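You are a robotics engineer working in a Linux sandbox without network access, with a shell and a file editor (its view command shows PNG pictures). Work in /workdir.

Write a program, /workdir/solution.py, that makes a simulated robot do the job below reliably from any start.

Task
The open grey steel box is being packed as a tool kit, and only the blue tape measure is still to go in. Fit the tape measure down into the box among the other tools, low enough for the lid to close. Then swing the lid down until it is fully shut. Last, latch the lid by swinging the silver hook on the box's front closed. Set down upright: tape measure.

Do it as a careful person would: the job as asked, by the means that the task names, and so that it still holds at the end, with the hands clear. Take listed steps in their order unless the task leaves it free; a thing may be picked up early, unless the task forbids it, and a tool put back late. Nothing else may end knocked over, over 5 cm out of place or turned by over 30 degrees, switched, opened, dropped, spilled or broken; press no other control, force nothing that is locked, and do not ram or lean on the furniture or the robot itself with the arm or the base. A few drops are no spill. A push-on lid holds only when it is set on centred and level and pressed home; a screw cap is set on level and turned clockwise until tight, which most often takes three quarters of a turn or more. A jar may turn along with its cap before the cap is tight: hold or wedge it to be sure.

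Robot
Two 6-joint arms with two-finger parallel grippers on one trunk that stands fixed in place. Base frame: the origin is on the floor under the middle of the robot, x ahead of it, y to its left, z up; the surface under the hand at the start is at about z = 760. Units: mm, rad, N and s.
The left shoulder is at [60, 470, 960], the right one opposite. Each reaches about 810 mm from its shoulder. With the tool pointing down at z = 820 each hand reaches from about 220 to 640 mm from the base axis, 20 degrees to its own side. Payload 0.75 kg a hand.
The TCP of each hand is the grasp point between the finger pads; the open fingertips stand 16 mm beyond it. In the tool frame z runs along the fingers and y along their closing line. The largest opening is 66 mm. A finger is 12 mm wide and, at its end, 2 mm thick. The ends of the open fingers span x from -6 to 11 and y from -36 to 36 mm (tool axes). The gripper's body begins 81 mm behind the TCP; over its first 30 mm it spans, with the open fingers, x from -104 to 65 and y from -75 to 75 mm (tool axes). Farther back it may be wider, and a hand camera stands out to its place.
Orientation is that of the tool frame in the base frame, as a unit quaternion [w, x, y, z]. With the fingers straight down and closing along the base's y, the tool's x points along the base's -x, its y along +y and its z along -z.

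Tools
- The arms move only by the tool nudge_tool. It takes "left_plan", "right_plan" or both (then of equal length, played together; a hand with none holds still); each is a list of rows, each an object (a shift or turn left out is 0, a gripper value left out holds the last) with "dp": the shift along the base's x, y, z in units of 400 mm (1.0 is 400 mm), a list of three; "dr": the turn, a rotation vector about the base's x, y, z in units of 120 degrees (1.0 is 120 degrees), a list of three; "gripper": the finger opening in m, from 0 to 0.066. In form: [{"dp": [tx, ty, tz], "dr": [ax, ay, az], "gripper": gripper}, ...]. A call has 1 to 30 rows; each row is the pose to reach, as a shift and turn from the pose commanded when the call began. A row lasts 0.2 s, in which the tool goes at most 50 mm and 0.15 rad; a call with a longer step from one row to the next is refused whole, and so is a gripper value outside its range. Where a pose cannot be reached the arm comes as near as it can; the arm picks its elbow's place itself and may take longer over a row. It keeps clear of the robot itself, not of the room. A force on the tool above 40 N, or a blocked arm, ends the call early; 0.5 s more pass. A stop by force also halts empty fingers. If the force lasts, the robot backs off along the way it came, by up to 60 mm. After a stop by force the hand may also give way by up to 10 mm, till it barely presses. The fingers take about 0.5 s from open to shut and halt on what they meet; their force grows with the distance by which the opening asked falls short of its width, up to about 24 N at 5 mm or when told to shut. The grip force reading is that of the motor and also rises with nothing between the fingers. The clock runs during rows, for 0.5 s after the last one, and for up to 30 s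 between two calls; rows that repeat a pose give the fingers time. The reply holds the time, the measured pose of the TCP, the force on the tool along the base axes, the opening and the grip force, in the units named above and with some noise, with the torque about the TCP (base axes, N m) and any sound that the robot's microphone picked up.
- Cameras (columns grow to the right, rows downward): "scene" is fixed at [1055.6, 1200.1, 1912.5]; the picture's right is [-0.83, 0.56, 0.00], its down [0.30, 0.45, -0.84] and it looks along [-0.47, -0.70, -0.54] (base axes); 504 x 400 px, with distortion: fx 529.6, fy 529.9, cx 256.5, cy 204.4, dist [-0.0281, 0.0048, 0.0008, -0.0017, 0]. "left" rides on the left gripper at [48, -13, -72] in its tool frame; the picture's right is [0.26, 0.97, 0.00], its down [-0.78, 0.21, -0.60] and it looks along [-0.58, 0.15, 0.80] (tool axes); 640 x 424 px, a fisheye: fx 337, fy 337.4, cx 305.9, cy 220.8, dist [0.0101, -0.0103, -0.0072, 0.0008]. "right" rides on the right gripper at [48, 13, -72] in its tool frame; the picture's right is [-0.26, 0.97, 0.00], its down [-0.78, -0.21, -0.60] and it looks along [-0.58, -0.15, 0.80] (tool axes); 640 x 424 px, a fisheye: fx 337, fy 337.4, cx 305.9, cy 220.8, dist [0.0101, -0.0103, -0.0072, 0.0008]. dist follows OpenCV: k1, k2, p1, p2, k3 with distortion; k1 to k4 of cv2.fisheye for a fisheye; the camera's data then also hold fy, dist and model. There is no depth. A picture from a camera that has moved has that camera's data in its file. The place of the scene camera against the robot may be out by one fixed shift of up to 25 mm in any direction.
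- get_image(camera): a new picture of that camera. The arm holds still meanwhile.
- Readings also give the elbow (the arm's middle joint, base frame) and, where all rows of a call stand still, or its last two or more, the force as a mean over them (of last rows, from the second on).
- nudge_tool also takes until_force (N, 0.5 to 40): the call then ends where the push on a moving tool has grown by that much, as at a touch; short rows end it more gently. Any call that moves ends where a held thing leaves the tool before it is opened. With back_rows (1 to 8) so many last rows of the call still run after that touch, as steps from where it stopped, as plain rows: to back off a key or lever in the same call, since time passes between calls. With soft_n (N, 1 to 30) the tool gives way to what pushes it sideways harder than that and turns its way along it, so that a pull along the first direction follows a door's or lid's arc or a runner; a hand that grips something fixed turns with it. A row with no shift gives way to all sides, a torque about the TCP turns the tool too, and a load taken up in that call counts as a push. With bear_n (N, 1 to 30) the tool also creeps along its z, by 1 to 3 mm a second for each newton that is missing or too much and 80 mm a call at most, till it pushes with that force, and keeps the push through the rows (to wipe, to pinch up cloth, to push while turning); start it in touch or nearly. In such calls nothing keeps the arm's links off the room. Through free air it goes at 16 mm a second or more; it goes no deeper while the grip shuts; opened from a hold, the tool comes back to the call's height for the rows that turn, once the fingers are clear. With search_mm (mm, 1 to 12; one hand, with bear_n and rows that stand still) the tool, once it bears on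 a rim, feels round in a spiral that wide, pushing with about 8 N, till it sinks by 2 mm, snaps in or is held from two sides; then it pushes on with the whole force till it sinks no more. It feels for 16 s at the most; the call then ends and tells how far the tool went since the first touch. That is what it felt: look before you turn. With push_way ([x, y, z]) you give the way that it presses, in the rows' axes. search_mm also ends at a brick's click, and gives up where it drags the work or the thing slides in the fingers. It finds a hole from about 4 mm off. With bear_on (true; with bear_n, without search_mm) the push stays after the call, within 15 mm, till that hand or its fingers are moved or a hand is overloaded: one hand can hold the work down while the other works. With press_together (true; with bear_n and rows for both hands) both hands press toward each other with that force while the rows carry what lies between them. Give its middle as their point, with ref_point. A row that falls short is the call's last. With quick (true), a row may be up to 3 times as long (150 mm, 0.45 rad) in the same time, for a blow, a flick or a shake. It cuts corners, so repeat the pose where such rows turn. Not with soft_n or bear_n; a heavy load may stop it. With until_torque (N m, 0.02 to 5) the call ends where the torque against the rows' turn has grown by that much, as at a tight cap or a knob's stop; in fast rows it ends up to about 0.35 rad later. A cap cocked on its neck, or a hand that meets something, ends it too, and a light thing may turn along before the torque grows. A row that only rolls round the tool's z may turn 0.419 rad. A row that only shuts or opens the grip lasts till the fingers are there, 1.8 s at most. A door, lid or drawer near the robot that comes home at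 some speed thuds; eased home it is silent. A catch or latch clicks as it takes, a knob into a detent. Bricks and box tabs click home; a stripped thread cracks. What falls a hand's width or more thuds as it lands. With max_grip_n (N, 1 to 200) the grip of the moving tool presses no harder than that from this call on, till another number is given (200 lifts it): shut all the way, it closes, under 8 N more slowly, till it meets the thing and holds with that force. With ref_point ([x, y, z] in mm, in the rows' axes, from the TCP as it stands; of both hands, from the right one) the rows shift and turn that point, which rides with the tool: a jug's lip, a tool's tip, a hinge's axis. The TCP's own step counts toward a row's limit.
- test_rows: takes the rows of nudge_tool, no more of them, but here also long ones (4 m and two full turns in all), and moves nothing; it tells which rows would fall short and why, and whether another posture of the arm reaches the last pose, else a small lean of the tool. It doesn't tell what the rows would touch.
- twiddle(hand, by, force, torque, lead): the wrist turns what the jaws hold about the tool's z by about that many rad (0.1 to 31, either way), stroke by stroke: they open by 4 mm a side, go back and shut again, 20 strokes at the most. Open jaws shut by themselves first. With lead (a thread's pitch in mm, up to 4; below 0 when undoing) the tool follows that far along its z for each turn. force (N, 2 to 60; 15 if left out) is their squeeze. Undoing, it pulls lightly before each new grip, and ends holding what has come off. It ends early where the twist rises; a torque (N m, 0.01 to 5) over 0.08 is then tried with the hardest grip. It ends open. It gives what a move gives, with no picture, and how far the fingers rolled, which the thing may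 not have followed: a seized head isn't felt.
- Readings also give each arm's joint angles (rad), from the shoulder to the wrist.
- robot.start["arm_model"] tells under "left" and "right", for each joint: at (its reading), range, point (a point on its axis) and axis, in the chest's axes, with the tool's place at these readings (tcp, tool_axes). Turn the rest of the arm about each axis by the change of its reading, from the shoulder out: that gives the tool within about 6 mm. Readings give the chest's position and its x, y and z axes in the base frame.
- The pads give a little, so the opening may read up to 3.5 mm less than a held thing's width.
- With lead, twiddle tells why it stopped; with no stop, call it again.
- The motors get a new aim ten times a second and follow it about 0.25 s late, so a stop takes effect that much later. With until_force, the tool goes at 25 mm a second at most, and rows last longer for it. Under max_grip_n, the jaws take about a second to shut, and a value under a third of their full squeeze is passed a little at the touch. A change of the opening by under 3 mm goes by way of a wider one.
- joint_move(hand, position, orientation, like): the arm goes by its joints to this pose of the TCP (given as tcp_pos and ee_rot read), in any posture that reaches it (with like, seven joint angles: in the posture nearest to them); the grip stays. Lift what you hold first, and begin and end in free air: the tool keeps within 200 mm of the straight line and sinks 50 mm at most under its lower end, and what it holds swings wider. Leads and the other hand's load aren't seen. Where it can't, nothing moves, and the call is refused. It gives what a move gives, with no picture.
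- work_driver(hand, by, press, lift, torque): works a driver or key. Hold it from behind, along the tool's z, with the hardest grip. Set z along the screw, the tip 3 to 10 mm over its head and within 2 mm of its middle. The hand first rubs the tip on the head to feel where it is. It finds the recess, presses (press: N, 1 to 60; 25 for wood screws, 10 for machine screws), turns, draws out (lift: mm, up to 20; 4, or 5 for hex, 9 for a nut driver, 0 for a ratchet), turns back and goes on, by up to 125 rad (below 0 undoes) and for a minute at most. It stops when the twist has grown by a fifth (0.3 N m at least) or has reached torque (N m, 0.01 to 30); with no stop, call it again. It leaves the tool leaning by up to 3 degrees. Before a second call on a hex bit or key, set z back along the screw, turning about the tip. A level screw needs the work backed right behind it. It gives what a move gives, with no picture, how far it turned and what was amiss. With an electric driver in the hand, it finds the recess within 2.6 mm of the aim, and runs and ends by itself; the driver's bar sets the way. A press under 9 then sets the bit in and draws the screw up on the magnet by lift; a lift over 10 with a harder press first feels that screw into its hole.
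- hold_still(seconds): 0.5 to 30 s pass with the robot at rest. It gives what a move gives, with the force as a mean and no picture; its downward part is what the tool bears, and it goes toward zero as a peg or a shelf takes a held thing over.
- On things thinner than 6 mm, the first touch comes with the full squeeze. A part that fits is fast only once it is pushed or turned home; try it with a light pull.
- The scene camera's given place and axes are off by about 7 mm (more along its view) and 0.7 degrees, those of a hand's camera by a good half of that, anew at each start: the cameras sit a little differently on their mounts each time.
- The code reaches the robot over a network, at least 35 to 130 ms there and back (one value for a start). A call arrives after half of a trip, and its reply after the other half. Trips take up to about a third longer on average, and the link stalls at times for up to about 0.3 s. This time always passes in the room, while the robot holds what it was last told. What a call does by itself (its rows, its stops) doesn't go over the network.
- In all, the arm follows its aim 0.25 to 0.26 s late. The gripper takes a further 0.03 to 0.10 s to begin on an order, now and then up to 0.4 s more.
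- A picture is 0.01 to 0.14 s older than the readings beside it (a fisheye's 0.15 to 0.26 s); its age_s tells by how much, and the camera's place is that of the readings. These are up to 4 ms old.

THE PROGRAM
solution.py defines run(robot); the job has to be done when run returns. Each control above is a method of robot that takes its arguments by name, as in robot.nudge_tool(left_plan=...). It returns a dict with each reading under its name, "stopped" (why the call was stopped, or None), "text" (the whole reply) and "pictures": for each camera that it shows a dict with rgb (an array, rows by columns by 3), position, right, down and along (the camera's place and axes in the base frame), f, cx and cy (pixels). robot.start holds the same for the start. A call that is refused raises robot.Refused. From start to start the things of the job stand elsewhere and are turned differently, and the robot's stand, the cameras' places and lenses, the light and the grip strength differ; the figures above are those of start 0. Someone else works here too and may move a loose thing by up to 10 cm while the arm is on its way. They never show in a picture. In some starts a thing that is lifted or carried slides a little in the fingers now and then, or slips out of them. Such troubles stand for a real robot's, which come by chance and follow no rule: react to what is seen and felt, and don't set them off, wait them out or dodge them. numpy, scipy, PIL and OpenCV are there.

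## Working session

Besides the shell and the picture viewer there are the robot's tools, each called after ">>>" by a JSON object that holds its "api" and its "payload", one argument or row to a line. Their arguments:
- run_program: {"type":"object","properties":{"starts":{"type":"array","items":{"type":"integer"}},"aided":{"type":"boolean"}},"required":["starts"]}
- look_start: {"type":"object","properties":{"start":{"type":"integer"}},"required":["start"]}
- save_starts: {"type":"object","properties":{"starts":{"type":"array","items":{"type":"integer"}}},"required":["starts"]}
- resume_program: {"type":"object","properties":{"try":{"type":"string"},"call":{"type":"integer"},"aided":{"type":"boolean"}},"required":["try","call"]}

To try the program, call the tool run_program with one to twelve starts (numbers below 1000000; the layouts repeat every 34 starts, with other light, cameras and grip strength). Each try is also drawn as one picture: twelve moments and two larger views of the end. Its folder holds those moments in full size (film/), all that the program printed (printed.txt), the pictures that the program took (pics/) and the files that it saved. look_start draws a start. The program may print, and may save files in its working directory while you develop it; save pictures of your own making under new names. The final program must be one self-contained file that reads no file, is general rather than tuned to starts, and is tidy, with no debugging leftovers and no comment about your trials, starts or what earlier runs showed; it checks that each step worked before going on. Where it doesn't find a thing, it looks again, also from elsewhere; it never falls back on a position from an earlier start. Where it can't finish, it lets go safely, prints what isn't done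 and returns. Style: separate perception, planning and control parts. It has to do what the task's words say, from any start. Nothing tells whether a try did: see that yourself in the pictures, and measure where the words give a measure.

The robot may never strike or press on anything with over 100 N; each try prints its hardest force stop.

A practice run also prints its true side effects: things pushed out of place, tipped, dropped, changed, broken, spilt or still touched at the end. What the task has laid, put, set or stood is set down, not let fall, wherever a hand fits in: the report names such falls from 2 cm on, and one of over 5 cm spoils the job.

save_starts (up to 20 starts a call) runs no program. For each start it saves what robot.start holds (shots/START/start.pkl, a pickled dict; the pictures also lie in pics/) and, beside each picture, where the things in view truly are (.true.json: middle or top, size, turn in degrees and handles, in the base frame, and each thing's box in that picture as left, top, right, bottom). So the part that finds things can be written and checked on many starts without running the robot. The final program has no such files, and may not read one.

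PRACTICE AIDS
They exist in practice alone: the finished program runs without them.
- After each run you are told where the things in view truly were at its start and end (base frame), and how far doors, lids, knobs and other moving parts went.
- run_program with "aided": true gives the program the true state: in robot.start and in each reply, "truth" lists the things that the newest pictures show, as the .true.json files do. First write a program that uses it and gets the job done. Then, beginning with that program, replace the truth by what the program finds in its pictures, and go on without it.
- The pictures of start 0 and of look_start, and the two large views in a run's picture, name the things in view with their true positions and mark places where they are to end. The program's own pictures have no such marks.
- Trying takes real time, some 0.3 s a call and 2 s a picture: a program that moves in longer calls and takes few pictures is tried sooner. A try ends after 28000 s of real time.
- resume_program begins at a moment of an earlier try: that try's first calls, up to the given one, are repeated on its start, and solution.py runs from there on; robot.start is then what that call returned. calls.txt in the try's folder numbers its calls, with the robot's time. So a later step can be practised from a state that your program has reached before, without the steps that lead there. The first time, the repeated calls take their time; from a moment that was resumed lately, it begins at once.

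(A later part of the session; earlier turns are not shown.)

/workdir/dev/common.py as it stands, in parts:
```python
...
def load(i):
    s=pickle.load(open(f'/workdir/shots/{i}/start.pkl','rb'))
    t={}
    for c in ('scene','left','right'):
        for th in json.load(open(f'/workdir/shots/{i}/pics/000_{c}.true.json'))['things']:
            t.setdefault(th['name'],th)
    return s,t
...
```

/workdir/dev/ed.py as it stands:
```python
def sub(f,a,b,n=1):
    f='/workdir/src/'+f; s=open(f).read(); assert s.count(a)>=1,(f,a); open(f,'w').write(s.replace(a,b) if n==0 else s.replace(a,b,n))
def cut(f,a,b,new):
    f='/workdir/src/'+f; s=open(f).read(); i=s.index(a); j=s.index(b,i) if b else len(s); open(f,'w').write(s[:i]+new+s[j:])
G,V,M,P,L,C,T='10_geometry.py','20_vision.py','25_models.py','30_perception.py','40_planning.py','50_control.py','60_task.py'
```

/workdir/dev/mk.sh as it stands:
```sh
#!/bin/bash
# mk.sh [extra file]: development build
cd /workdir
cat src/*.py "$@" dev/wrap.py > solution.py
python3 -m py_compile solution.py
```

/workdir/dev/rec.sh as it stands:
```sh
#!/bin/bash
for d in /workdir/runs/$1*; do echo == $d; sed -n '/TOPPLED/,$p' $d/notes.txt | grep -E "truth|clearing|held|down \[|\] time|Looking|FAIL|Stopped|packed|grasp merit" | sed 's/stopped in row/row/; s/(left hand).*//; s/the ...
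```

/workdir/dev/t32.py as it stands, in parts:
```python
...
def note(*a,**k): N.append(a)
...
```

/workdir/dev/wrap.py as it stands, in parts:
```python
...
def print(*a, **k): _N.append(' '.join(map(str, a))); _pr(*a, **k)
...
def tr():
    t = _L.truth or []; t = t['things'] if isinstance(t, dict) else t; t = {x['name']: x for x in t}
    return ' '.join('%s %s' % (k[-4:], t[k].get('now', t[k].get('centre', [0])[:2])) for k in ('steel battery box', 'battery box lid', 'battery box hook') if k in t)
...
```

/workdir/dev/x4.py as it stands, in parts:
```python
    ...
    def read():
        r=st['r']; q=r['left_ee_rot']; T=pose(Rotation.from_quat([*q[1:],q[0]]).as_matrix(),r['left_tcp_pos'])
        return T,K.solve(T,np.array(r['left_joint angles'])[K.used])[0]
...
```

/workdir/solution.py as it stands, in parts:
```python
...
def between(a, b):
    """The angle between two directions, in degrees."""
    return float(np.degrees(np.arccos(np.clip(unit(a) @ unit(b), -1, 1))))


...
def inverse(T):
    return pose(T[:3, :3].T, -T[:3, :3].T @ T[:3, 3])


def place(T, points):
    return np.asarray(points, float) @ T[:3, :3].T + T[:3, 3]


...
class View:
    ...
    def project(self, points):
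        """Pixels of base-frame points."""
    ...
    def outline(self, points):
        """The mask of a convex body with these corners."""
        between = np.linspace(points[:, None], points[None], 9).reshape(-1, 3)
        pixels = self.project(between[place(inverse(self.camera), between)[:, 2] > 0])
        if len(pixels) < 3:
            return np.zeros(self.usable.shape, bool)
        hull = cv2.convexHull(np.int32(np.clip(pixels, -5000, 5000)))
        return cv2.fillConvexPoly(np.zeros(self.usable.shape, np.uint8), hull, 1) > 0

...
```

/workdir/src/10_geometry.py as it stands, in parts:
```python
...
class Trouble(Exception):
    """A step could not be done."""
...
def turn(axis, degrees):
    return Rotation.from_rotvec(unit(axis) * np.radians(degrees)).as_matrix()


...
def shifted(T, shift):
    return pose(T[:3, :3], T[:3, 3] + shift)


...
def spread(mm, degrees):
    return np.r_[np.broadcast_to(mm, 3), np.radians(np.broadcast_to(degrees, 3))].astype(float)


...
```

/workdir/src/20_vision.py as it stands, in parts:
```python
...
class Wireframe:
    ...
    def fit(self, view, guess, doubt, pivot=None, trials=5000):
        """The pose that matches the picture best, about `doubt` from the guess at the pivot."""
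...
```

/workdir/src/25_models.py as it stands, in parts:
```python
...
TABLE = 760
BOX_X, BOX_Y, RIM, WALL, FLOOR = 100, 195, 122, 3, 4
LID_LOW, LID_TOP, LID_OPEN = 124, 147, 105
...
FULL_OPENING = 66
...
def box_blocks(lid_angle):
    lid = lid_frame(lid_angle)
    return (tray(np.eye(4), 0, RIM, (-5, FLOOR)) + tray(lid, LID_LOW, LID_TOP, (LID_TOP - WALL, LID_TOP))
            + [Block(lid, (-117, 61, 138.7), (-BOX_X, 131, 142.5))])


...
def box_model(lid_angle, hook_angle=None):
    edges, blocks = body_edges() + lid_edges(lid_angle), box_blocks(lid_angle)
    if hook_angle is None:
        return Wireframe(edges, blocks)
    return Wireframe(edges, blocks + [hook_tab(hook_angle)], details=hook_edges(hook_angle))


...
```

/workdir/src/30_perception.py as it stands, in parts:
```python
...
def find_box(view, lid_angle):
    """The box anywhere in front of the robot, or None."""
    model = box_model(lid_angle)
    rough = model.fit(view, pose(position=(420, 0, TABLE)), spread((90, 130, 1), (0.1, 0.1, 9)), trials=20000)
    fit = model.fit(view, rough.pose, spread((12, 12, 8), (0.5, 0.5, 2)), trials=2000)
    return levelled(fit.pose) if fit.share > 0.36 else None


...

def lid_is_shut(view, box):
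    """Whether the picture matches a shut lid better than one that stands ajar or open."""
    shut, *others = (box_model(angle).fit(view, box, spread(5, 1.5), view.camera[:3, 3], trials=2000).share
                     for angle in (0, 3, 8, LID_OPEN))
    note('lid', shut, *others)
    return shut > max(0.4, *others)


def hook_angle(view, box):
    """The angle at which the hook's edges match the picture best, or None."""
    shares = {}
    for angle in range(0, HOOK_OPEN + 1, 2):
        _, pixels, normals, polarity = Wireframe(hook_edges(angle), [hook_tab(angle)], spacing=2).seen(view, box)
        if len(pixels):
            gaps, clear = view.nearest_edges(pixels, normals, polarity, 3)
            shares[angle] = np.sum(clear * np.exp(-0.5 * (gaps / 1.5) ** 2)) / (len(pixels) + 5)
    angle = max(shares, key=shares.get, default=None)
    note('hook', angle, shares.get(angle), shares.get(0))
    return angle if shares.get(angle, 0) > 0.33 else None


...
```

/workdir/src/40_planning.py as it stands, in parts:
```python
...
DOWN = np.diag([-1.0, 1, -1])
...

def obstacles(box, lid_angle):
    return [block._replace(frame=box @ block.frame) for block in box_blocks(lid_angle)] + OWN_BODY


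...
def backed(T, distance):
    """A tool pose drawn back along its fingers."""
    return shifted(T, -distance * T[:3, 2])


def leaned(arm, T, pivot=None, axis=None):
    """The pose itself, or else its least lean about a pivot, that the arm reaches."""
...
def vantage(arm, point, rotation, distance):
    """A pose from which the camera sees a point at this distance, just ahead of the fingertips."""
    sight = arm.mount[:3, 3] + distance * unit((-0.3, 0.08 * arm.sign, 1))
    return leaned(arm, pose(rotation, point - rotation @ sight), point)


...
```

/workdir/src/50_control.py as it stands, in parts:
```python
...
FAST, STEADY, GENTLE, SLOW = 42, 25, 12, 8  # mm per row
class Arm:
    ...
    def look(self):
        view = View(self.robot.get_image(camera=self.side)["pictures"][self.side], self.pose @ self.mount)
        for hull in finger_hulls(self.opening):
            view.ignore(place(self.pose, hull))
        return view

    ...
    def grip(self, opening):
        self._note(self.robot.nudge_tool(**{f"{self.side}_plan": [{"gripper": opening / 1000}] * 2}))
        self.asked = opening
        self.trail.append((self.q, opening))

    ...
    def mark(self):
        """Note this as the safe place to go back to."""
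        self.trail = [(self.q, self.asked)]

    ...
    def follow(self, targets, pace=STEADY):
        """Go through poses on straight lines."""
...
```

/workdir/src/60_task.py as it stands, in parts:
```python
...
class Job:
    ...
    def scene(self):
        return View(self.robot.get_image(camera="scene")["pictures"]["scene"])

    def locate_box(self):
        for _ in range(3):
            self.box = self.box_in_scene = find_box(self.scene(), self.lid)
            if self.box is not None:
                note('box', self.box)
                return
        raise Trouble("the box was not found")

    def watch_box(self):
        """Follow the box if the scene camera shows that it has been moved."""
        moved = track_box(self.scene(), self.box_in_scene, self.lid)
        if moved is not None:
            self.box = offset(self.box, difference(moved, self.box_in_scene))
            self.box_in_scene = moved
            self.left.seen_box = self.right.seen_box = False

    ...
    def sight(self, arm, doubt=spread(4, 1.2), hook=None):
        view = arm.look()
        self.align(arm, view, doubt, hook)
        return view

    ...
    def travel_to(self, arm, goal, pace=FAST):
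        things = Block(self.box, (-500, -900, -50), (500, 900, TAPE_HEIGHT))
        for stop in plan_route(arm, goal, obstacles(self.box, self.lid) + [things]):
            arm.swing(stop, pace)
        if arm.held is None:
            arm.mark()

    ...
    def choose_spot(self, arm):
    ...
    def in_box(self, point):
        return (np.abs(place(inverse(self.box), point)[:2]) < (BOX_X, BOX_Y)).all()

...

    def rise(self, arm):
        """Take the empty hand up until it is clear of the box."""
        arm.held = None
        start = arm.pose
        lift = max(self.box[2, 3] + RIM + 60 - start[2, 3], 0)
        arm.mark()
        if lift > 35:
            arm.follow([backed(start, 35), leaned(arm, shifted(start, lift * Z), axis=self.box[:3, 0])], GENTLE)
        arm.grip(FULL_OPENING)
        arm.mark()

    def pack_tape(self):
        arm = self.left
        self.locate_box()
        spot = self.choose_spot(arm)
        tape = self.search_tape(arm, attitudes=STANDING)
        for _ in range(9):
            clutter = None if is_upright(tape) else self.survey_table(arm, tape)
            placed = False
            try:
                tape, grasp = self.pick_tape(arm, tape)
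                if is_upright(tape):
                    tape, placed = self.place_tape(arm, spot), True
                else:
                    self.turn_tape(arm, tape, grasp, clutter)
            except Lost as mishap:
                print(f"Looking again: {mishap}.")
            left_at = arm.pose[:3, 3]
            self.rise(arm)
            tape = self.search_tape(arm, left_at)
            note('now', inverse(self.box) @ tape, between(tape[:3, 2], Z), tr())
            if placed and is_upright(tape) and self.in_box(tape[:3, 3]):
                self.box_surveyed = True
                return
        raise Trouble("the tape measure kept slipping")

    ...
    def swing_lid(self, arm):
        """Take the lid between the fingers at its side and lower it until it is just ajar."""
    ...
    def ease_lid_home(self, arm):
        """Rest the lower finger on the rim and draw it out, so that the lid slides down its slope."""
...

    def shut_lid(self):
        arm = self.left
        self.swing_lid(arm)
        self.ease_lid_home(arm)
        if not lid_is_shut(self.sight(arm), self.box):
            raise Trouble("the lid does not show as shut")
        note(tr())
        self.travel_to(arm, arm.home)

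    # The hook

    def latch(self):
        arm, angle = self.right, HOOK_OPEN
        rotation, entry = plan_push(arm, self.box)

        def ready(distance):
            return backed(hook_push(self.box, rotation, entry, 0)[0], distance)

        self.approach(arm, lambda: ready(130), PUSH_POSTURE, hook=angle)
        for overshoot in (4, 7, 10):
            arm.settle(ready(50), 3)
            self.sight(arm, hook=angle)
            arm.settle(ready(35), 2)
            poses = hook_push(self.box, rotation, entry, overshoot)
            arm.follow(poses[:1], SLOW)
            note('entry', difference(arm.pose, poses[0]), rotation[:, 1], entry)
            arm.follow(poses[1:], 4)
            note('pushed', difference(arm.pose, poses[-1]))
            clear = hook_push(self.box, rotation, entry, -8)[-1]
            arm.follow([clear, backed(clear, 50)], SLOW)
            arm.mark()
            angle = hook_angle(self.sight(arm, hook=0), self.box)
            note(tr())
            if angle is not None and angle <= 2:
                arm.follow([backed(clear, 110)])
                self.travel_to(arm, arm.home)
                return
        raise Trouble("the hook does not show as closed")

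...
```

```bash
cd /workdir; bash dev/rec.sh 027
```

```text
== /workdir/runs/027_start19
27: truth ([404.0, 305.0, 776.0], 162.0, 90)|29: grasp merit 8.09 (66, 11, True, 28)|44: held [-13.1 1.1 13.3] 63.39 64.90|45: clearing [413.1 291.1 760.8]|48: held [-14.5 1.1 14.3] 58.30 64.10|59: down [56.9 331.3 2.8 14.0] 7.38|65: truth ([433.0, 301.0, 793.0], 22.0, 1)|65: grasp merit 11.60 (66, 0, True, 0)|79: held [-1.7 -0.0 16.2] 1.40 31.60|84: held [0.6 0.1 15.7] 5.91 31.60|89: held [0.8 0.1 15.8] 6.30 31.60|91: held [0.8 0.1 15.4] 6.28 31.60|96: down [-40.9 101.9 14.2 -89.9] 0.40|101: truth ([358.0, 65.0, 797.0], -84.0, 1)|packed|
== /workdir/runs/027_start25
29: truth ([309.0, 183.0, 776.0], 131.0, 90)|31: grasp merit 8.14 (66, 11, True, 28)|40: grasp merit 8.16 (66, 11, True, 28)|53: held [16.7 -0.7 17.7] -64.91 65.00|54: clearing [342.9 183.4 762.0]|58: held [17.0 -0.9 17.7] -65.37 64.50|68: down [42.1 315.7 1.7 -19.3] 15.35|74: truth ([357.0, 187.0, 793.0], -19.0, 1)|74: grasp merit 11.79 (66, 0, True, 0)|86: held [4.8 -0.3 19.7] 0.60 31.70|91: held [4.9 -0.3 19.8] 2.32 31.70|97: held [4.7 -0.3 20.0] 0.82 31.70|99: held [4.8 -0.3 20.0] 0.76 31.70|106: down [-38.2 109.8 7.8 -89.9] 0.57|111: truth ([269.0, -20.0, 797.0], -89.0, 1)|packed|
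== /workdir/runs/027_start28

== /workdir/runs/027_start37
28: truth ([411.0, 250.0, 794.0], 21.0, 101)|30: grasp merit 8.85 (66, 0, True, 42)|42: held [0.3 -0.7 18.3] -57.36 32.60|43: clearing [410.8 319.8 757.3]|46: held [-0.0 -1.0 18.4] -56.08 32.60|57: down [42.6 325.4 3.2 80.1] 6.31|63: truth ([413.0, 321.0, 793.0], 81.0, 1)|63: grasp merit 11.35 (66, 0, True, 0)|77: held [-1.3 -0.2 16.3] 0.80 31.30|82: held [-0.7 -0.4 16.7] 1.91 31.30|86: held [-0.7 -0.4 15.9] 1.88 31.30|88: held [-1.1 -0.5 15.9] 0.89 31.30|95: down [-40.2 109.8 7.1 89.9] 0.64|100: truth ([331.0, 111.0, 797.0], 90.0, 1)|packed|
== /workdir/runs/027_start41
27: truth ([415.0, 232.0, 794.0], -40.0, 103)|29: grasp merit 10.34 (66, 0, True, 28)|42: held [6.2 0.0 18.1] 74.64 31.90|43: clearing [433.5 226.0 765.8]|46: held [5.8 -0.1 18.3] 74.35 31.90|62: down [21.1 285.7 13.7 -120.6] 25.02|68: truth ([434.0, 228.0, 793.0], -120.0, 1)|68: grasp merit 11.25 (66, 0, True, 0)|78: held [0.7 -0.2 16.5] 0.19 31.60|83: held [1.6 -0.2 16.7] 2.23 31.60|87: held [2.0 -0.3 16.5] 2.95 31.60|89: held [1.9 -0.3 20.7] 1.10 31.60|95: down [-43.7 108.2 14.7 -89.8] 0.62|100: truth ([377.0, 57.0, 797.0], -90.0, 1)|packed|
== /workdir/runs/027_start6
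29: truth ([305.0, 216.0, 776.0], 95.0, 90)|31: grasp merit 8.48 (66, 11, True, 28)|45: held [16.6 -0.2 16.8] -62.04 65.00|46: clearing [348.7 226.5 758.8]|50: held [16.9 0.1 17.3] -60.71 65.00|55: down [36.6 324.8 7.6 -31.3] 11.11|61: truth ([350.0, 234.0, 793.0], -31.0, 1)|61: grasp merit 11.93 (66, 0, True, 0)|74: held [1.5 -0.9 19.8] 3.04 31.40|79: held [1.5 -0.8 19.7] 3.11 31.40|83: held [1.5 -0.8 19.8] 3.12 31.40|85: held [1.5 -0.9 19.7] 3.12 31.40|91: down [-41.9 110.0 11.3 -90.2] 0.38|96: truth ([278.0, 16.0, 797.0], -89.0, 1)|packed|
```

```bash
cd /workdir; tail -12 runs/027_start28/notes.txt | cut -c1-160; python3 - <<'EOF'
import pickle,numpy as np
d=pickle.load(open('/workdir/runs/027_start28/log.pkl','rb'))
for e in d['log'][-6:]:
    r=e['rep']; print(e['n'],e['kind'],len(e['kw'].get('left_plan',[])),r['left_tcp_pos'],r['left_ee_rot'],r['left_grip_width'],r['left_joint angles'])
EOF
```

```text
6: sight 0.68 287 [322.9 68.9 762.1 -4.5] [0.0 -0.0 0.0 3.0 -0.6 -0.9]
6: find_tape [285.4 397.3 763.0 101.6] 0.16 0.59
6: truth ([284.0, 396.0, 793.0], 101.0, 1)
6: grasp merit 11.47 (66, 0, True, 0)
9: sight 0.79 154 [322.3 66.4 760.8 -4.5] [0.0 0.0 0.0 2.4 -1.0 -2.1]
9: track [282.9 394.2 763.3 101.7] 0.60
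12: sight 0.85 34 [322.3 66.4 760.8 -4.5] [0.0 0.0 0.0 2.4 -1.0 -2.1]
12: track [283.7 396.4 763.3 102.2] 0.51
14: at grasp [0.5 0.6 1.4 -0.2 0.1 0.3]
17: track [0.3 -0.2 53.2 -0.1] 0.44
17: held [-1.1 -0.2 19.7] -0.05 31.50
FAIL a pose is out of the left arm's reachTraceback (most recent call last):
  File "<stdin>", line 4, in <module>
KeyError: 'left_tcp_pos'
```

```bash
cd /workdir; python3 - <<'EOF'
import pickle,numpy as np
d=pickle.load(open('/workdir/runs/027_start28/log.pkl','rb'))
for e in d['log'][-6:]:
    r=e['rep']
    if e['kind']=='move': print(e['n'],len(e['kw'].get('left_plan',[])),r['left_tcp_pos'],r['left_ee_rot'],r['left_grip_width'],r['left_joint angles'])
EOF
```

```text
18 8 [284.9, 396.9, 960.7] [0.005, 0.611, 0.791, -0.022] 31.5 [0.276, -0.34, 0.0, 2.26, 0.047, 1.23, -1.058]
19 17 [387.4, 354.3, 907.8] [0.083, 0.849, 0.118, -0.508] 31.5 [0.127, 0.703, 0.0, 1.386, 0.426, 2.054, -2.749]
20 8 [388.0, 354.5, 830.8] [0.086, 0.851, 0.112, -0.505] 31.5 [0.127, 0.853, 0.0, 1.389, 0.398, 1.908, -2.829]
21 2 [388.4, 354.3, 829.9] [0.087, 0.853, 0.109, -0.503] 66.0 [0.129, 0.855, 0.0, 1.388, 0.394, 1.906, -2.836]
22 4 [446.7, 368.9, 866.7] [0.09, 0.853, 0.109, -0.503] 66.0 [0.087, 0.967, 0.0, 1.014, 0.414, 2.157, -2.758]
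```

```bash
cd /workdir/dev; python3 - <<'EOF'
from ed import *
cut(T,"    def rise","    def pack_tape",'''    def rise(self, arm):
        """Take the empty hand up until it is clear of the box."""
        arm.held = None
        start = arm.pose
        lift = self.box[2, 3] + RIM + 60 - start[2, 3]
        arm.mark()
        if lift > 35 and self.in_box(start[:3, 3]):
            arm.follow([backed(start, 35), leaned(arm, shifted(start, lift * Z), axis=self.box[:3, 0])], GENTLE)
        elif lift > 35:
            arm.follow([leaned(arm, shifted(start, lift * Z))], GENTLE)
        arm.grip(FULL_OPENING)
        arm.mark()

''')
EOF
cd ..; bash dev/mk.sh; cp -r src src_v2
```

```text
(no output)
```

>>> {"api": "run_program", "payload": {
  "starts": [75,76,77,78,79,81,83,84,85,86,88,89],
  "aided": true
}}

```text
start 75: the program ran to its end; ended at 210 s after 100 calls; force stops 0; side effects: none; picture: runs/028_start75/film.png
truly, at the start (base frame, mm): tape measure middle [298.0, 374.0, 793.0], turned 142.0 degrees; safe box top [420.0, -50.0, 764.0], turned -90.0 degrees; battery box lid middle [568.0, -49.0, 980.0], turned to 105.0 degrees (shut 0.0, open 105.0); battery box hook middle [311.0, -76.0, 857.0], turned to 70.0 degrees (shut 0.0, open 70.0); sanding block middle [400.0, 360.0, 775.0], turned -90.0 degrees
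truly, at the end (base frame, mm): battery box lid middle [418.0, -49.0, 904.0], turned to -0.0 degrees (shut 0.0, open 105.0); battery box hook middle [311.0, -57.0, 880.0], turned to 0.0 degrees (shut 0.0, open 70.0); sanding block middle [400.0, 360.0, 775.0], turned -90.0 degrees
truly, parts that move: battery box lid turns from 0 (shut) to 105 (open) degrees: 105 at the start, -0 to 105 on the way, -0 at the end; battery box hook turns from 0 (shut) to 70 (open) degrees: 70 at the start, -0 to 70 on the way, 0 at the end
Looking again: the tape measure slipped out of the fingers.
The tape measure stands in the box, the lid is shut and the hook is closed.

start 76: the program ran to its end; ended at 172 s after 82 calls; force stops 0; side effects: none; picture: runs/028_start76/film.png
truly, at the start (base frame, mm): tape measure middle [256.0, 344.0, 793.0], turned -37.0 degrees; safe box top [360.0, 25.0, 764.0], turned -89.0 degrees; battery box lid middle [508.0, 28.0, 980.0], turned to 105.0 degrees (shut 0.0, open 105.0); battery box hook middle [252.0, -2.0, 857.0], turned to 70.0 degrees (shut 0.0, open 70.0); sanding block middle [350.0, 410.0, 775.0], turned -90.0 degrees
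truly, at the end (base frame, mm): battery box lid middle [359.0, 29.0, 904.0], turned to -0.0 degrees (shut 0.0, open 105.0); battery box hook middle [252.0, 20.0, 880.0], turned to 0.0 degrees (shut 0.0, open 70.0); sanding block middle [350.0, 410.0, 775.0], turned -90.0 degrees
truly, parts that move: battery box lid turns from 0 (shut) to 105 (open) degrees: 105 at the start, -0 to 105 on the way, -0 at the end; battery box hook turns from 0 (shut) to 70 (open) degrees: 70 at the start, -0 to 70 on the way, 0 at the end
The tape measure stands in the box, the lid is shut and the hook is closed.

start 77: the program ran to its end; ended at 173 s after 75 calls; force stops 0; side effects: none; picture: runs/028_start77/film.png
truly, at the start (base frame, mm): tape measure middle [261.0, 427.0, 793.0], turned -74.0 degrees; safe box top [332.0, -52.0, 764.0], turned -84.0 degrees; battery box lid middle [479.0, -35.0, 980.0], turned to 105.0 degrees (shut 0.0, open 105.0); battery box hook middle [227.0, -89.0, 857.0], turned to 70.0 degrees (shut 0.0, open 70.0); sanding block middle [350.0, 460.0, 775.0], turned -90.0 degrees
truly, at the end (base frame, mm): battery box lid middle [330.0, -51.0, 904.0], turned to -0.0 degrees (shut 0.0, open 105.0); battery box hook middle [225.0, -71.0, 880.0], turned to 0.0 degrees (shut 0.0, open 70.0); sanding block middle [350.0, 460.0, 775.0], turned -90.0 degrees
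truly, parts that move: battery box lid turns from 0 (shut) to 105 (open) degrees: 105 at the start, -0 to 105 on the way, -0 at the end; battery box hook turns from 0 (shut) to 70 (open) degrees: 70 at the start, -0 to 70 on the way, 0 at the end
The tape measure stands in the box, the lid is shut and the hook is closed.

start 78: the program ran to its end; ended at 179 s after 82 calls; force stops 0; side effects: none; picture: runs/028_start78/film.png
truly, at the start (base frame, mm): tape measure middle [346.0, 311.0, 793.0], turned 159.0 degrees; safe box top [400.0, 31.0, 764.0], turned -84.0 degrees; battery box lid middle [547.0, 48.0, 980.0], turned to 105.0 degrees (shut 0.0, open 105.0); battery box hook middle [295.0, -6.0, 857.0], turned to 70.0 degrees (shut 0.0, open 70.0); sanding block middle [400.0, 410.0, 775.0], turned -90.0 degrees
truly, at the end (base frame, mm): battery box lid middle [398.0, 32.0, 904.0], turned to -0.0 degrees (shut 0.0, open 105.0); battery box hook middle [293.0, 12.0, 880.0], turned to 0.0 degrees (shut 0.0, open 70.0); sanding block middle [400.0, 410.0, 775.0], turned -90.0 degrees
truly, parts that move: battery box lid turns from 0 (shut) to 105 (open) degrees: 105 at the start, -0 to 105 on the way, -0 at the end; battery box hook turns from 0 (shut) to 70 (open) degrees: 70 at the start, -0 to 70 on the way, 0 at the end
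The tape measure stands in the box, the lid is shut and the hook is closed.

start 79: the program ran to its end; ended at 172 s after 78 calls; force stops 0; side effects: none; picture: runs/028_start79/film.png
truly, at the start (base frame, mm): tape measure middle [255.0, 228.0, 793.0], turned 76.0 degrees; safe box top [370.0, -50.0, 764.0], turned -90.0 degrees; battery box lid middle [518.0, -49.0, 980.0], turned to 105.0 degrees (shut 0.0, open 105.0); battery box hook middle [261.0, -76.0, 857.0], turned to 70.0 degrees (shut 0.0, open 70.0); sanding block middle [350.0, 360.0, 775.0], turned -90.0 degrees; spinner nut middle [602.0, -339.0, 874.0], turned -134.0 degrees; black propeller middle [611.0, -347.0, 874.0], turned -134.0 degrees; motor bell middle [627.0, -363.0, 874.0], turned to 0.0 degrees (shut 0.0, open 360.0)
truly, at the end (base frame, mm): battery box lid middle [368.0, -49.0, 904.0], turned to -0.0 degrees (shut 0.0, open 105.0); battery box hook middle [261.0, -57.0, 880.0], turned to 0.0 degrees (shut 0.0, open 70.0); sanding block middle [350.0, 360.0, 775.0], turned -90.0 degrees; spinner nut middle [602.0, -339.0, 874.0], turned -134.0 degrees; black propeller middle [611.0, -347.0, 874.0], turned -134.0 degrees; motor bell middle [627.0, -363.0, 874.0], turned to 0.0 degrees (shut 0.0, open 360.0)
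truly, parts that move: battery box lid turns from 0 (shut) to 105 (open) degrees: 105 at the start, -0 to 105 on the way, -0 at the end; battery box hook turns from 0 (shut) to 70 (open) degrees: 70 at the start, -0 to 70 on the way, 0 at the end; motor bell turns from 0 (shut) to 360 (open) degrees: 0 at the start, 0 to 0 on the way, 0 at the end
The tape measure stands in the box, the lid is shut and the hook is closed.

start 81: the program ran to its end; ended at 182 s after 81 calls; force stops 0; side effects: none; picture: runs/028_start81/film.png
truly, at the start (base frame, mm): tape measure middle [229.0, 280.0, 793.0], turned 125.0 degrees; safe box top [365.0, -66.0, 764.0], turned -87.0 degrees; battery box lid middle [513.0, -57.0, 980.0], turned to 105.0 degrees (shut 0.0, open 105.0); battery box hook middle [258.0, -97.0, 857.0], turned to 70.0 degrees (shut 0.0, open 70.0); sanding block middle [350.0, 360.0, 775.0], turned -90.0 degrees; spinner nut middle [602.0, -339.0, 874.0], turned -134.0 degrees; black propeller middle [611.0, -347.0, 874.0], turned -134.0 degrees; motor bell middle [627.0, -363.0, 874.0], turned to 0.0 degrees (shut 0.0, open 360.0)
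truly, at the end (base frame, mm): battery box lid middle [364.0, -66.0, 904.0], turned to -0.0 degrees (shut 0.0, open 105.0); battery box hook middle [257.0, -79.0, 880.0], turned to 0.0 degrees (shut 0.0, open 70.0); sanding block middle [350.0, 360.0, 775.0], turned -90.0 degrees; spinner nut middle [602.0, -339.0, 874.0], turned -134.0 degrees; black propeller middle [611.0, -347.0, 874.0], turned -134.0 degrees; motor bell middle [627.0, -363.0, 874.0], turned to 0.0 degrees (shut 0.0, open 360.0)
truly, parts that move: battery box lid turns from 0 (shut) to 105 (open) degrees: 105 at the start, -0 to 105 on the way, -0 at the end; battery box hook turns from 0 (shut) to 70 (open) degrees: 70 at the start, -0 to 70 on the way, 0 at the end; motor bell turns from 0 (shut) to 360 (open) degrees: 0 at the start, 0 to 0 on the way, 0 at the end
The tape measure stands in the box, the lid is shut and the hook is closed.

start 83: the program ran to its end; ended at 174 s after 82 calls; force stops 0; side effects: none; picture: runs/028_start83/film.png
truly, at the start (base frame, mm): tape measure middle [353.0, 222.0, 793.0], turned -95.0 degrees; safe box top [392.0, -62.0, 764.0], turned -96.0 degrees; battery box lid middle [539.0, -76.0, 980.0], turned to 105.0 degrees (shut 0.0, open 105.0); battery box hook middle [281.0, -76.0, 857.0], turned to 70.0 degrees (shut 0.0, open 70.0); sanding block middle [400.0, 360.0, 775.0], turned -90.0 degrees
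truly, at the end (base frame, mm): battery box lid middle [391.0, -61.0, 904.0], turned to -0.0 degrees (shut 0.0, open 105.0); battery box hook middle [283.0, -58.0, 880.0], turned to 0.0 degrees (shut 0.0, open 70.0); sanding block middle [400.0, 360.0, 775.0], turned -90.0 degrees
truly, parts that move: battery box lid turns from 0 (shut) to 105 (open) degrees: 105 at the start, -0 to 105 on the way, -0 at the end; battery box hook turns from 0 (shut) to 70 (open) degrees: 70 at the start, -0 to 70 on the way, 0 at the end
The tape measure stands in the box, the lid is shut and the hook is closed.

start 84: the program ran to its end; ended at 403 s after 188 calls; force stops 0; side effects: none; picture: runs/028_start84/film.png
truly, at the start (base frame, mm): tape measure middle [275.0, 349.0, 793.0], turned 81.0 degrees; safe box top [370.0, 0.0, 764.0], turned -90.0 degrees; battery box lid middle [518.0, 1.0, 980.0], turned to 105.0 degrees (shut 0.0, open 105.0); battery box hook middle [261.0, -26.0, 857.0], turned to 70.0 degrees (shut 0.0, open 70.0); sanding block middle [350.0, 410.0, 775.0], turned -90.0 degrees
truly, at the end (base frame, mm): battery box lid middle [368.0, 2.0, 904.0], turned to -0.0 degrees (shut 0.0, open 105.0); battery box hook middle [261.0, -6.0, 880.0], turned to 0.0 degrees (shut 0.0, open 70.0); sanding block middle [346.0, 411.0, 775.0], turned -87.0 degrees
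truly, parts that move: battery box lid turns from 0 (shut) to 105 (open) degrees: 105 at the start, -0 to 105 on the way, -0 at the end; battery box hook turns from 0 (shut) to 70 (open) degrees: 70 at the start, -0 to 70 on the way, 0 at the end; hot air switch slides from 0 (shut) to 10 (open) mm: 0 at the start, 0 to 0 on the way, 0 at the end
Looking again: the tape measure slipped out of the fingers.
Looking again: the tape measure slipped out of the fingers.
The tape measure stands in the box, the lid is shut and the hook is closed.

start 85: the program ran to its end; ended at 359 s after 171 calls; force stops 0; side effects: none; picture: runs/028_start85/film.png
truly, at the start (base frame, mm): tape measure middle [390.0, 275.0, 793.0], turned -36.0 degrees; safe box top [370.0, 0.0, 764.0], turned -90.0 degrees; battery box lid middle [518.0, 1.0, 980.0], turned to 105.0 degrees (shut 0.0, open 105.0); battery box hook middle [261.0, -26.0, 857.0], turned to 70.0 degrees (shut 0.0, open 70.0); sanding block middle [350.0, 410.0, 775.0], turned -90.0 degrees
truly, at the end (base frame, mm): battery box lid middle [369.0, 4.0, 904.0], turned to -0.0 degrees (shut 0.0, open 105.0); battery box hook middle [262.0, -3.0, 880.0], turned to 0.0 degrees (shut 0.0, open 70.0); sanding block middle [350.0, 410.0, 775.0], turned -90.0 degrees
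truly, parts that move: battery box lid turns from 0 (shut) to 105 (open) degrees: 105 at the start, -0 to 105 on the way, -0 at the end; battery box hook turns from 0 (shut) to 70 (open) degrees: 70 at the start, -0 to 70 on the way, 0 at the end; hot air switch slides from 0 (shut) to 10 (open) mm: 0 at the start, 0 to 0 on the way, 0 at the end
Looking again: the tape measure slipped out of the fingers.
Looking again: the tape measure slipped out of the fingers.
Looking again: the tape measure slipped out of the fingers.
The tape measure stands in the box, the lid is shut and the hook is closed.

start 86: the program ran to its end; ended at 171 s after 76 calls; force stops 0; side effects: none; picture: runs/028_start86/film.png
truly, at the start (base frame, mm): tape measure middle [289.0, 285.0, 793.0], turned -170.0 degrees; safe box top [412.0, -9.0, 764.0], turned -89.0 degrees; battery box lid middle [560.0, -4.0, 980.0], turned to 105.0 degrees (shut 0.0, open 105.0); battery box hook middle [304.0, -37.0, 857.0], turned to 70.0 degrees (shut 0.0, open 70.0); sanding block middle [400.0, 410.0, 775.0], turned -90.0 degrees
truly, at the end (base frame, mm): battery box lid middle [411.0, -6.0, 904.0], turned to -0.0 degrees (shut 0.0, open 105.0); battery box hook middle [304.0, -16.0, 880.0], turned to 0.0 degrees (shut 0.0, open 70.0); sanding block middle [400.0, 410.0, 775.0], turned -90.0 degrees
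truly, parts that move: battery box lid turns from 0 (shut) to 105 (open) degrees: 105 at the start, -0 to 105 on the way, -0 at the end; battery box hook turns from 0 (shut) to 70 (open) degrees: 70 at the start, -0 to 70 on the way, 0 at the end
The tape measure stands in the box, the lid is shut and the hook is closed.

start 88: the program ran to its end; ended at 173 s after 78 calls; force stops 0; side effects: none; picture: runs/028_start88/film.png
truly, at the start (base frame, mm): tape measure middle [367.0, 292.0, 793.0], turned -86.0 degrees; safe box top [370.0, 0.0, 764.0], turned -90.0 degrees; battery box lid middle [518.0, 1.0, 980.0], turned to 105.0 degrees (shut 0.0, open 105.0); battery box hook middle [261.0, -26.0, 857.0], turned to 70.0 degrees (shut 0.0, open 70.0); sanding block middle [350.0, 410.0, 775.0], turned -90.0 degrees
truly, at the end (base frame, mm): battery box lid middle [369.0, 4.0, 904.0], turned to -0.0 degrees (shut 0.0, open 105.0); battery box hook middle [262.0, -4.0, 880.0], turned to 0.0 degrees (shut 0.0, open 70.0); sanding block middle [350.0, 410.0, 775.0], turned -90.0 degrees
truly, parts that move: battery box lid turns from 0 (shut) to 105 (open) degrees: 105 at the start, -0 to 105 on the way, -0 at the end; battery box hook turns from 0 (shut) to 70 (open) degrees: 70 at the start, -0 to 70 on the way, 0 at the end
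The tape measure stands in the box, the lid is shut and the hook is closed.

start 89: the program ran to its end; ended at 180 s after 81 calls; force stops 0; side effects: none; picture: runs/028_start89/film.png
truly, at the start (base frame, mm): tape measure middle [334.0, 234.0, 793.0], turned -3.0 degrees; safe box top [370.0, -50.0, 764.0], turned -90.0 degrees; battery box lid middle [518.0, -49.0, 980.0], turned to 105.0 degrees (shut 0.0, open 105.0); battery box hook middle [261.0, -76.0, 857.0], turned to 70.0 degrees (shut 0.0, open 70.0); sanding block middle [350.0, 360.0, 775.0], turned -90.0 degrees; spinner nut middle [602.0, -339.0, 874.0], turned -134.0 degrees; black propeller middle [611.0, -347.0, 874.0], turned -134.0 degrees; motor bell middle [627.0, -363.0, 874.0], turned to 0.0 degrees (shut 0.0, open 360.0)
truly, at the end (base frame, mm): battery box lid middle [368.0, -49.0, 904.0], turned to -0.0 degrees (shut 0.0, open 105.0); battery box hook middle [261.0, -57.0, 880.0], turned to 0.0 degrees (shut 0.0, open 70.0); sanding block middle [350.0, 360.0, 775.0], turned -90.0 degrees; spinner nut middle [602.0, -339.0, 874.0], turned -134.0 degrees; black propeller middle [611.0, -347.0, 874.0], turned -134.0 degrees; motor bell middle [627.0, -363.0, 874.0], turned to 0.0 degrees (shut 0.0, open 360.0)
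truly, parts that move: battery box lid turns from 0 (shut) to 105 (open) degrees: 105 at the start, -0 to 105 on the way, -0 at the end; battery box hook turns from 0 (shut) to 70 (open) degrees: 70 at the start, -0 to 70 on the way, 0 at the end; motor bell turns from 0 (shut) to 360 (open) degrees: 0 at the start, 0 to 0 on the way, 0 at the end
The tape measure stands in the box, the lid is shut and the hook is closed.
```

```bash
cd /workdir; python3 dev/st.py 028
```

```text
028_start75 T[298, 374, 793] SLIP(4.3s z134) T[296, 370, 793] set(31s) T[379, 57, 797] held [20, 20, 20, 20, 20] 
028_start76 T[256, 344, 793] set(30s) T[320, 128, 797] held [19, 18, 18, 18] 
028_start77 T[261, 427, 793] set(28s) T[279, 55, 797] held [19, 19, 19, 19] 
028_start78 T[346, 311, 793] set(29s) T[352, 130, 797] held [19, 19, 19, 19] 
028_start79 T[255, 228, 793] set(29s) T[328, 54, 797] held [18, 18, 18, 21] 
028_start81 T[229, 280, 793] set(33s) T[320, 35, 797] held [19, 19, 17, 18] 
028_start83 T[353, 222, 793] set(28s) T[362, 47, 797] held [19, 21, 21, 23] 
028_start84 T[275, 349, 793] SLIP(5.0s z152) T[257, 361, 776] T[264, 368, 788] T[410, 531, 853] T[412, 530, 776] T[409, 533, 786] T[419, 489, 776] T[416, 492, 787] T[400, 308, 868] T[399, 309, 793] set(37s) T[330, 110, 797] held [20, 11, 13, 16, 15, 18, 21, 23, 23, 23] 
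028_start85 T[390, 275, 793] SLIP(5.0s z155) T[252, 401, 794] SLIP(4.3s z79) T[269, 381, 794] set(26s) T[387, 302, 793] SLIP(4.2s z150) T[383, 306, 793] set(31s) T[330, 109, 797] held [20, 22, 20, 20, 20, 20, 23, 24, 24] 
028_start86 T[289, 285, 793] set(30s) T[370, 105, 797] held [19, 20, 20, 19] 
028_start88 T[367, 292, 793] set(31s) T[331, 110, 797] held [20, 20, 20, 20] 
028_start89 T[334, 234, 793] set(34s) T[331, 62, 797] held [20, 21, 21, 20] 
```

```bash
cd /workdir/dev; python3 - <<'EOF'
from ed import *
cut(P,"def lid_is_shut","def hook_angle",'''def lid_angle(view, box):
    """Whether the lid shows as shut, ajar or open: the angle that matches the picture best, or None."""
    shares = {angle: box_model(angle).fit(view, box, spread(5, 1.5), view.camera[:3, 3], trials=2000).share
              for angle in (0, 3, 8, LID_OPEN)}
    angle = max(shares, key=shares.get)
    note('lid', *shares.values())
    return angle if shares[angle] > 0.4 else None


''')
import re
for f in (M,P,L):
    s=open('/workdir/src/'+f).read(); s=re.sub(r'(?<!def )\blid_angle\b','lid',s) if f!=M else s.replace('lid_angle','lid').replace('hook_angle','hook'); open('/workdir/src/'+f,'w').write(s)
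cut(T,"    def locate_box","    def watch_box",'''    def locate_box(self, arm):
        """Find the box with the scene camera, or else with a hand's camera from high above the table."""
        for y in (None, None, 150, 0):
            if y is not None:
                arm.follow([vantage(arm, np.array([400, y, TABLE]), turn(Z, -90 * arm.sign) @ DOWN, 540)])
            self.box = self.box_in_scene = find_box(self.scene() if y is None else arm.look(), self.lid)
            if self.box is not None:
                note('box', self.box)
                return
        raise Trouble("the box was not found")

''')
sub(T,"self.locate_box()","self.locate_box(arm)")
cut(T,"    def shut_lid","    # The hook",'''    def shut_lid(self):
        arm = self.left
        for _ in range(3):
            if self.lid == LID_OPEN:
                self.swing_lid(arm)
                self.ease_lid_home(arm)
            else:
                arm.follow([backed(arm.pose, 20)], GENTLE)
            angle = lid_angle(self.sight(arm), self.box)
            note(tr())
            if angle == 0:
                self.travel_to(arm, arm.home)
                return
            self.lid = self.lid if angle is None else angle
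        raise Trouble("the lid does not show as shut")

''')
EOF
grep -n "lid_angle\|[(, ]lid[,)]" ../src/*.py | cut -c1-150; python3 - <<'EOF'
import json,glob
f=sorted(glob.glob('/workdir/shots/0/pics/*scene*.true.json')+glob.glob('/workdir/shots/0/*scene*.true.json'))[0]
t=json.load(open(f)); t=t['things'] if isinstance(t,dict) else t
print([x for x in t if 'sand' in x['name']])
EOF
```

```text
../src/25_models.py:57:def box_blocks(lid):
../src/25_models.py:58:    lid = lid_frame(lid)
../src/25_models.py:59:    return (tray(np.eye(4), 0, RIM, (-5, FLOOR)) + tray(lid, LID_LOW, LID_TOP, (LID_TOP - WALL, LID_TOP))
../src/25_models.py:60:            + [Block(lid, (-117, 61, 138.7), (-BOX_X, 131, 142.5))])
../src/25_models.py:88:def box_model(lid, hook=None):
../src/25_models.py:89:    edges, blocks = body_edges() + lid_edges(lid), box_blocks(lid)
../src/30_perception.py:21:def find_box(view, lid):
../src/30_perception.py:23:    model = box_model(lid)
../src/30_perception.py:29:def track_box(view, box, lid):
../src/30_perception.py:31:    model = box_model(lid)
../src/30_perception.py:38:def lid_angle(view, box):
../src/30_perception.py:60:def without_box(view, box, lid, above=0):
../src/30_perception.py:63:    for block in box_blocks(lid):
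../src/40_planning.py:19:def obstacles(box, lid):
../src/40_planning.py:20:    return [block._replace(frame=box @ block.frame) for block in box_blocks(lid)] + OWN_BODY
../src/60_task.py:297:            angle = lid_angle(self.sight(arm), self.box)
[{'name': 'sanding block', 'centre': [400.0, 410.0, 775.0], 'size': [110.0, 62.0, 30.0], 'yaw': -90.0, 'tilt': 0, 'foot_top_z': [760.0, 790.0], 'box': [285, 326, 327, 366]}]
```

```bash
cd /workdir/dev; cp ../src_v2/25_models.py ../src_v2/40_planning.py ../src/; python3 - <<'EOF'
from ed import *
import re
s=open('/workdir/src/'+P).read()
s=s.replace('def lid_angle(','def read_lid(').replace('def hook_angle(','def read_hook(')
for a in ('(view, lid)','box_model(lid)','(view, box, lid)','box, lid, above','box_blocks(lid)'): s=s.replace(a,a.replace('lid','lid_angle'))
open('/workdir/src/'+P,'w').write(s)
sub(T,'lid_angle(self','read_lid(self'); sub(T,'hook_angle(self','read_hook(self')
EOF
diff ../src_v2/30_perception.py ../src/30_perception.py; cat > e10.py <<'EOF'

_fb=find_box
def find_box(view,lid):
    if not view.fisheye: return None
    return _fb(view,lid)
def run(robot):
    job=Job(robot); job.locate_box(job.left); note(tr()); note(job.choose_spot(job.left)); print(*_N,sep='\n')
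EOF
cd ..; bash dev/mk.sh dev/e10.py
```

```text
38,43c38,44
< def lid_is_shut(view, box):
<     """Whether the picture matches a shut lid better than one that stands ajar or open."""
<     shut, *others = (box_model(angle).fit(view, box, spread(5, 1.5), view.camera[:3, 3], trials=2000).share
<                      for angle in (0, 3, 8, LID_OPEN))
<     note('lid', shut, *others)
<     return shut > max(0.4, *others)
---
> def read_lid(view, box):
>     """Whether the lid shows as shut, ajar or open: the angle that matches the picture best, or None."""
>     shares = {angle: box_model(angle).fit(view, box, spread(5, 1.5), view.camera[:3, 3], trials=2000).share
>               for angle in (0, 3, 8, LID_OPEN)}
>     angle = max(shares, key=shares.get)
>     note('lid', *shares.values())
>     return angle if shares[angle] > 0.4 else None
46c47
< def hook_angle(view, box):
---
> def read_hook(view, box):
```

>>> {"api": "run_program", "payload": {
  "starts": [2,25,28],
  "aided": true
}}

```text
start 2: the program ran to its end; ended at 13 s after 7 calls; force stops 0; side effects: none; picture: runs/029_start2/film.png
truly, at the start (base frame, mm): tape measure middle [533.0, 333.0, 793.0], turned -141.0 degrees; safe box top [470.0, 0.0, 764.0], turned -90.0 degrees; battery box lid middle [618.0, 1.0, 980.0], turned to 105.0 degrees (shut 0.0, open 105.0); battery box hook middle [361.0, -26.0, 857.0], turned to 70.0 degrees (shut 0.0, open 70.0); sanding block middle [450.0, 410.0, 775.0], turned -90.0 degrees
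truly, at the end (base frame, mm): tape measure middle [533.0, 333.0, 793.0], turned -141.0 degrees; safe box top [470.0, 0.0, 764.0], turned -90.0 degrees; battery box lid middle [618.0, 1.0, 980.0], turned to 105.0 degrees (shut 0.0, open 105.0); battery box hook middle [361.0, -26.0, 857.0], turned to 70.0 degrees (shut 0.0, open 70.0); torch middle [470.0, 90.0, 786.0], turned -90.0 degrees; stubby screwdriver middle [513.0, 55.0, 780.0], turned -90.0 degrees; steel battery box middle [470.0, 0.0, 821.0], turned -90.0 degrees; sanding block middle [450.0, 410.0, 775.0], turned -90.0 degrees; spring clamp middle [492.0, -106.0, 776.0], turned -90.0 degrees; plug adapter middle [681.0, 147.0, 764.0], turned -75.0 degrees; pliers middle [685.0, 17.0, 768.0], turned -8.0 degrees; solder reel middle [655.0, 435.0, 779.0], turned -90.0 degrees
truly, parts that move: battery box lid turns from 0 (shut) to 105 (open) degrees: 105 at the start, 105 to 105 on the way, 105 at the end; battery box hook turns from 0 (shut) to 70 (open) degrees: 70 at the start, 70 to 70 on the way, 70 at the end
4: box [454.1 3.7 750.5 -3.0]
4:  lid 105.0 hook 70.0
6: track_box 0.17 0.53 [29.6 27.9 0.2 0.0 0.0 2.9]
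7: sight 0.70 270 [476.5 3.0 763.5 -0.1] [0.0 0.0 0.0 -2.0 -1.5 2.4]
7: spot [-42.0 104.1 4.0] 0.01
7: [-42.0 104.1 4.0]

start 25: the program ran to its end; ended at 15 s after 7 calls; force stops 0; side effects: none; picture: runs/029_start25/film.png
truly, at the start (base frame, mm): tape measure middle [410.0, 176.0, 793.0], turned 148.0 degrees; safe box top [308.0, -130.0, 764.0], turned -90.0 degrees; battery box lid middle [456.0, -129.0, 980.0], turned to 105.0 degrees (shut 0.0, open 105.0); battery box hook middle [199.0, -156.0, 857.0], turned to 70.0 degrees (shut 0.0, open 70.0); sanding block middle [350.0, 310.0, 775.0], turned -90.0 degrees; black propeller middle [611.0, -397.0, 874.0], turned -134.0 degrees; motor bell middle [627.0, -413.0, 874.0], turned to 0.0 degrees (shut 0.0, open 360.0); spring clamp middle [330.0, -236.0, 776.0], turned -90.0 degrees
truly, at the end (base frame, mm): tape measure middle [410.0, 176.0, 793.0], turned 148.0 degrees; safe box top [308.0, -130.0, 764.0], turned -90.0 degrees; battery box lid middle [456.0, -129.0, 980.0], turned to 105.0 degrees (shut 0.0, open 105.0); battery box hook middle [199.0, -156.0, 857.0], turned to 70.0 degrees (shut 0.0, open 70.0); torch middle [308.0, -40.0, 786.0], turned -90.0 degrees; stubby screwdriver middle [351.0, -75.0, 780.0], turned -90.0 degrees; steel battery box middle [308.0, -130.0, 821.0], turned -90.0 degrees; sanding block middle [350.0, 310.0, 775.0], turned -90.0 degrees; spring clamp middle [330.0, -236.0, 776.0], turned -90.0 degrees; plug adapter middle [581.0, 47.0, 764.0], turned -75.0 degrees; pliers middle [585.0, -83.0, 768.0], turned -8.0 degrees; black propeller middle [611.0, -397.0, 874.0], turned -134.0 degrees; motor bell middle [627.0, -413.0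, 874.0], turned to 0.0 degrees (shut 0.0, open 360.0)
truly, parts that move: battery box lid turns from 0 (shut) to 105 (open) degrees: 105 at the start, 105 to 105 on the way, 105 at the end; battery box hook turns from 0 (shut) to 70 (open) degrees: 70 at the start, 70 to 70 on the way, 70 at the end; motor bell turns from 0 (shut) to 360 (open) degrees: 0 at the start, 0 to 0 on the way, 0 at the end
4: box [308.7 -115.8 748.1 -0.2]
4:  lid 105.0 hook 70.0
6: track_box 0.27 0.50 [3.7 -29.9 0.2 0.0 0.0 -0.1]
7: sight 0.74 288 [316.9 -128.1 764.1 -0.3] [0.0 -0.0 0.0 -2.3 0.3 1.0]
7: spot [-42.0 102.1 4.0] 0.01
7: [-42.0 102.1 4.0]

start 28: the program ran to its end; ended at 14 s after 7 calls; force stops 0; side effects: none; picture: runs/029_start28/film.png
truly, at the start (base frame, mm): tape measure middle [284.0, 396.0, 793.0], turned 101.0 degrees; safe box top [320.0, 68.0, 764.0], turned -95.0 degrees; battery box lid middle [467.0, 57.0, 980.0], turned to 105.0 degrees (shut 0.0, open 105.0); battery box hook middle [210.0, 52.0, 857.0], turned to 70.0 degrees (shut 0.0, open 70.0); sanding block middle [350.0, 460.0, 775.0], turned -90.0 degrees
truly, at the end (base frame, mm): tape measure middle [284.0, 396.0, 793.0], turned 101.0 degrees; safe box top [320.0, 68.0, 764.0], turned -95.0 degrees; battery box lid middle [467.0, 57.0, 980.0], turned to 105.0 degrees (shut 0.0, open 105.0); battery box hook middle [210.0, 52.0, 857.0], turned to 70.0 degrees (shut 0.0, open 70.0); torch middle [328.0, 158.0, 786.0], turned -95.0 degrees; steel battery box middle [320.0, 68.0, 821.0], turned -95.0 degrees; stubby screwdriver middle [368.0, 119.0, 780.0], turned -95.0 degrees; sanding block middle [350.0, 460.0, 775.0], turned -90.0 degrees; spring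 clamp middle [332.0, -40.0, 776.0], turned -95.0 degrees; pliers middle [585.0, 67.0, 768.0], turned -8.0 degrees
truly, parts that move: battery box lid turns from 0 (shut) to 105 (open) degrees: 105 at the start, 105 to 105 on the way, 105 at the end; battery box hook turns from 0 (shut) to 70 (open) degrees: 70 at the start, 70 to 70 on the way, 70 at the end
4: box [308.7 58.2 769.4 -5.3]
4:  box [320.0, 68.0]  lid 105.0 hook 70.0
6: track_box 0.35 0.48 [6.5 18.4 -0.5 0.0 -0.0 0.7]
7: sight 0.69 276 [319.4 69.7 756.3 -4.6] [0.0 0.0 0.0 1.9 -2.0 -1.5]
7: spot [-42.0 114.0 4.0] 0.01
7: [-42.0 114.0 4.0]
```

```bash
cd /workdir; cat > src/00_head.py <<'EOF'
"""Packs the tape measure into the steel box, shuts the lid and closes the hook.

The arms' readings are some degrees off, so each step is steered by the hand's own camera: wire models of the
box, the tape measure and the fingers are fitted to its pictures, and the hand is placed relative to them.

Parts: geometry, perception, planning, control, and the job that joins them.
"""

EOF
cat > dev/final.sh <<'EOF'
#!/bin/bash
cd /workdir
cat src/*.py | grep -v -E '^\s*note\(' > solution.py
python3 - <<'PY'
import ast,re,collections
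s=open('/workdir/solution.py').read(); t=ast.parse(s)
print(len(s.split('\n')),'lines')
for k,l in enumerate(s.split('\n'),1):
    if len(l)>120: print('long',k,len(l),l.strip()[:50])
W=collections.Counter(re.findall(r'[A-Za-z_]\w*',s))
names={n.name for n in ast.walk(t) if isinstance(n,(ast.FunctionDef,ast.ClassDef))}|{n.id for n in ast.walk(t) if isinstance(n,ast.Name)}|{n.attr for n in ast.walk(t) if isinstance(n,ast.Attribute) and isinstance(n.ctx,ast.Store)}
import builtins
print('once:',sorted(n for n in names if W[n]==1 and not hasattr(builtins,n)))
for f in ast.walk(t):
    if isinstance(f,ast.FunctionDef):
        st={n.id for n in ast.walk(f) if isinstance(n,ast.Name) and isinstance(n.ctx,ast.Store)}|{a.arg for a in f.args.args}
        ld={n.id for n in ast.walk(f) if isinstance(n,ast.Name) and isinstance(n.ctx,ast.Load)}
        if st-ld-{'_','self'}: print('unused in',f.name,st-ld-{'_','self'})
        top={n.name for n in t.body if isinstance(n,(ast.FunctionDef,ast.ClassDef))}
        if st&top: print('shadow in',f.name,st&top)
print(re.findall(r'.*\b(?:note\(|tr\(|truth|open\().*',s))
PY
EOF
bash dev/final.sh
```

```text
1493 lines
once: []
shadow in outline {'between'}
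[]
```

```bash
cd /workdir/dev; python3 - <<'EOF'
from ed import *
sub(V,'''        between = np.linspace(points[:, None], points[None], 9).reshape(-1, 3)
        pixels = self.project(between[place(inverse(self.camera), between)[:, 2] > 0])''','''        chords = np.linspace(points[:, None], points[None], 9).reshape(-1, 3)
        pixels = self.project(chords[place(inverse(self.camera), chords)[:, 2] > 0])''')
EOF
cd ..; bash dev/final.sh; grep -n "above(height), height \* Z\|def above" solution.py; awk 'length>118' solution.py | wc -l; bash dev/mk.sh
```

```text
1493 lines
once: []
[]
1339:        def above(height):
1351:        def above(height):
3
```

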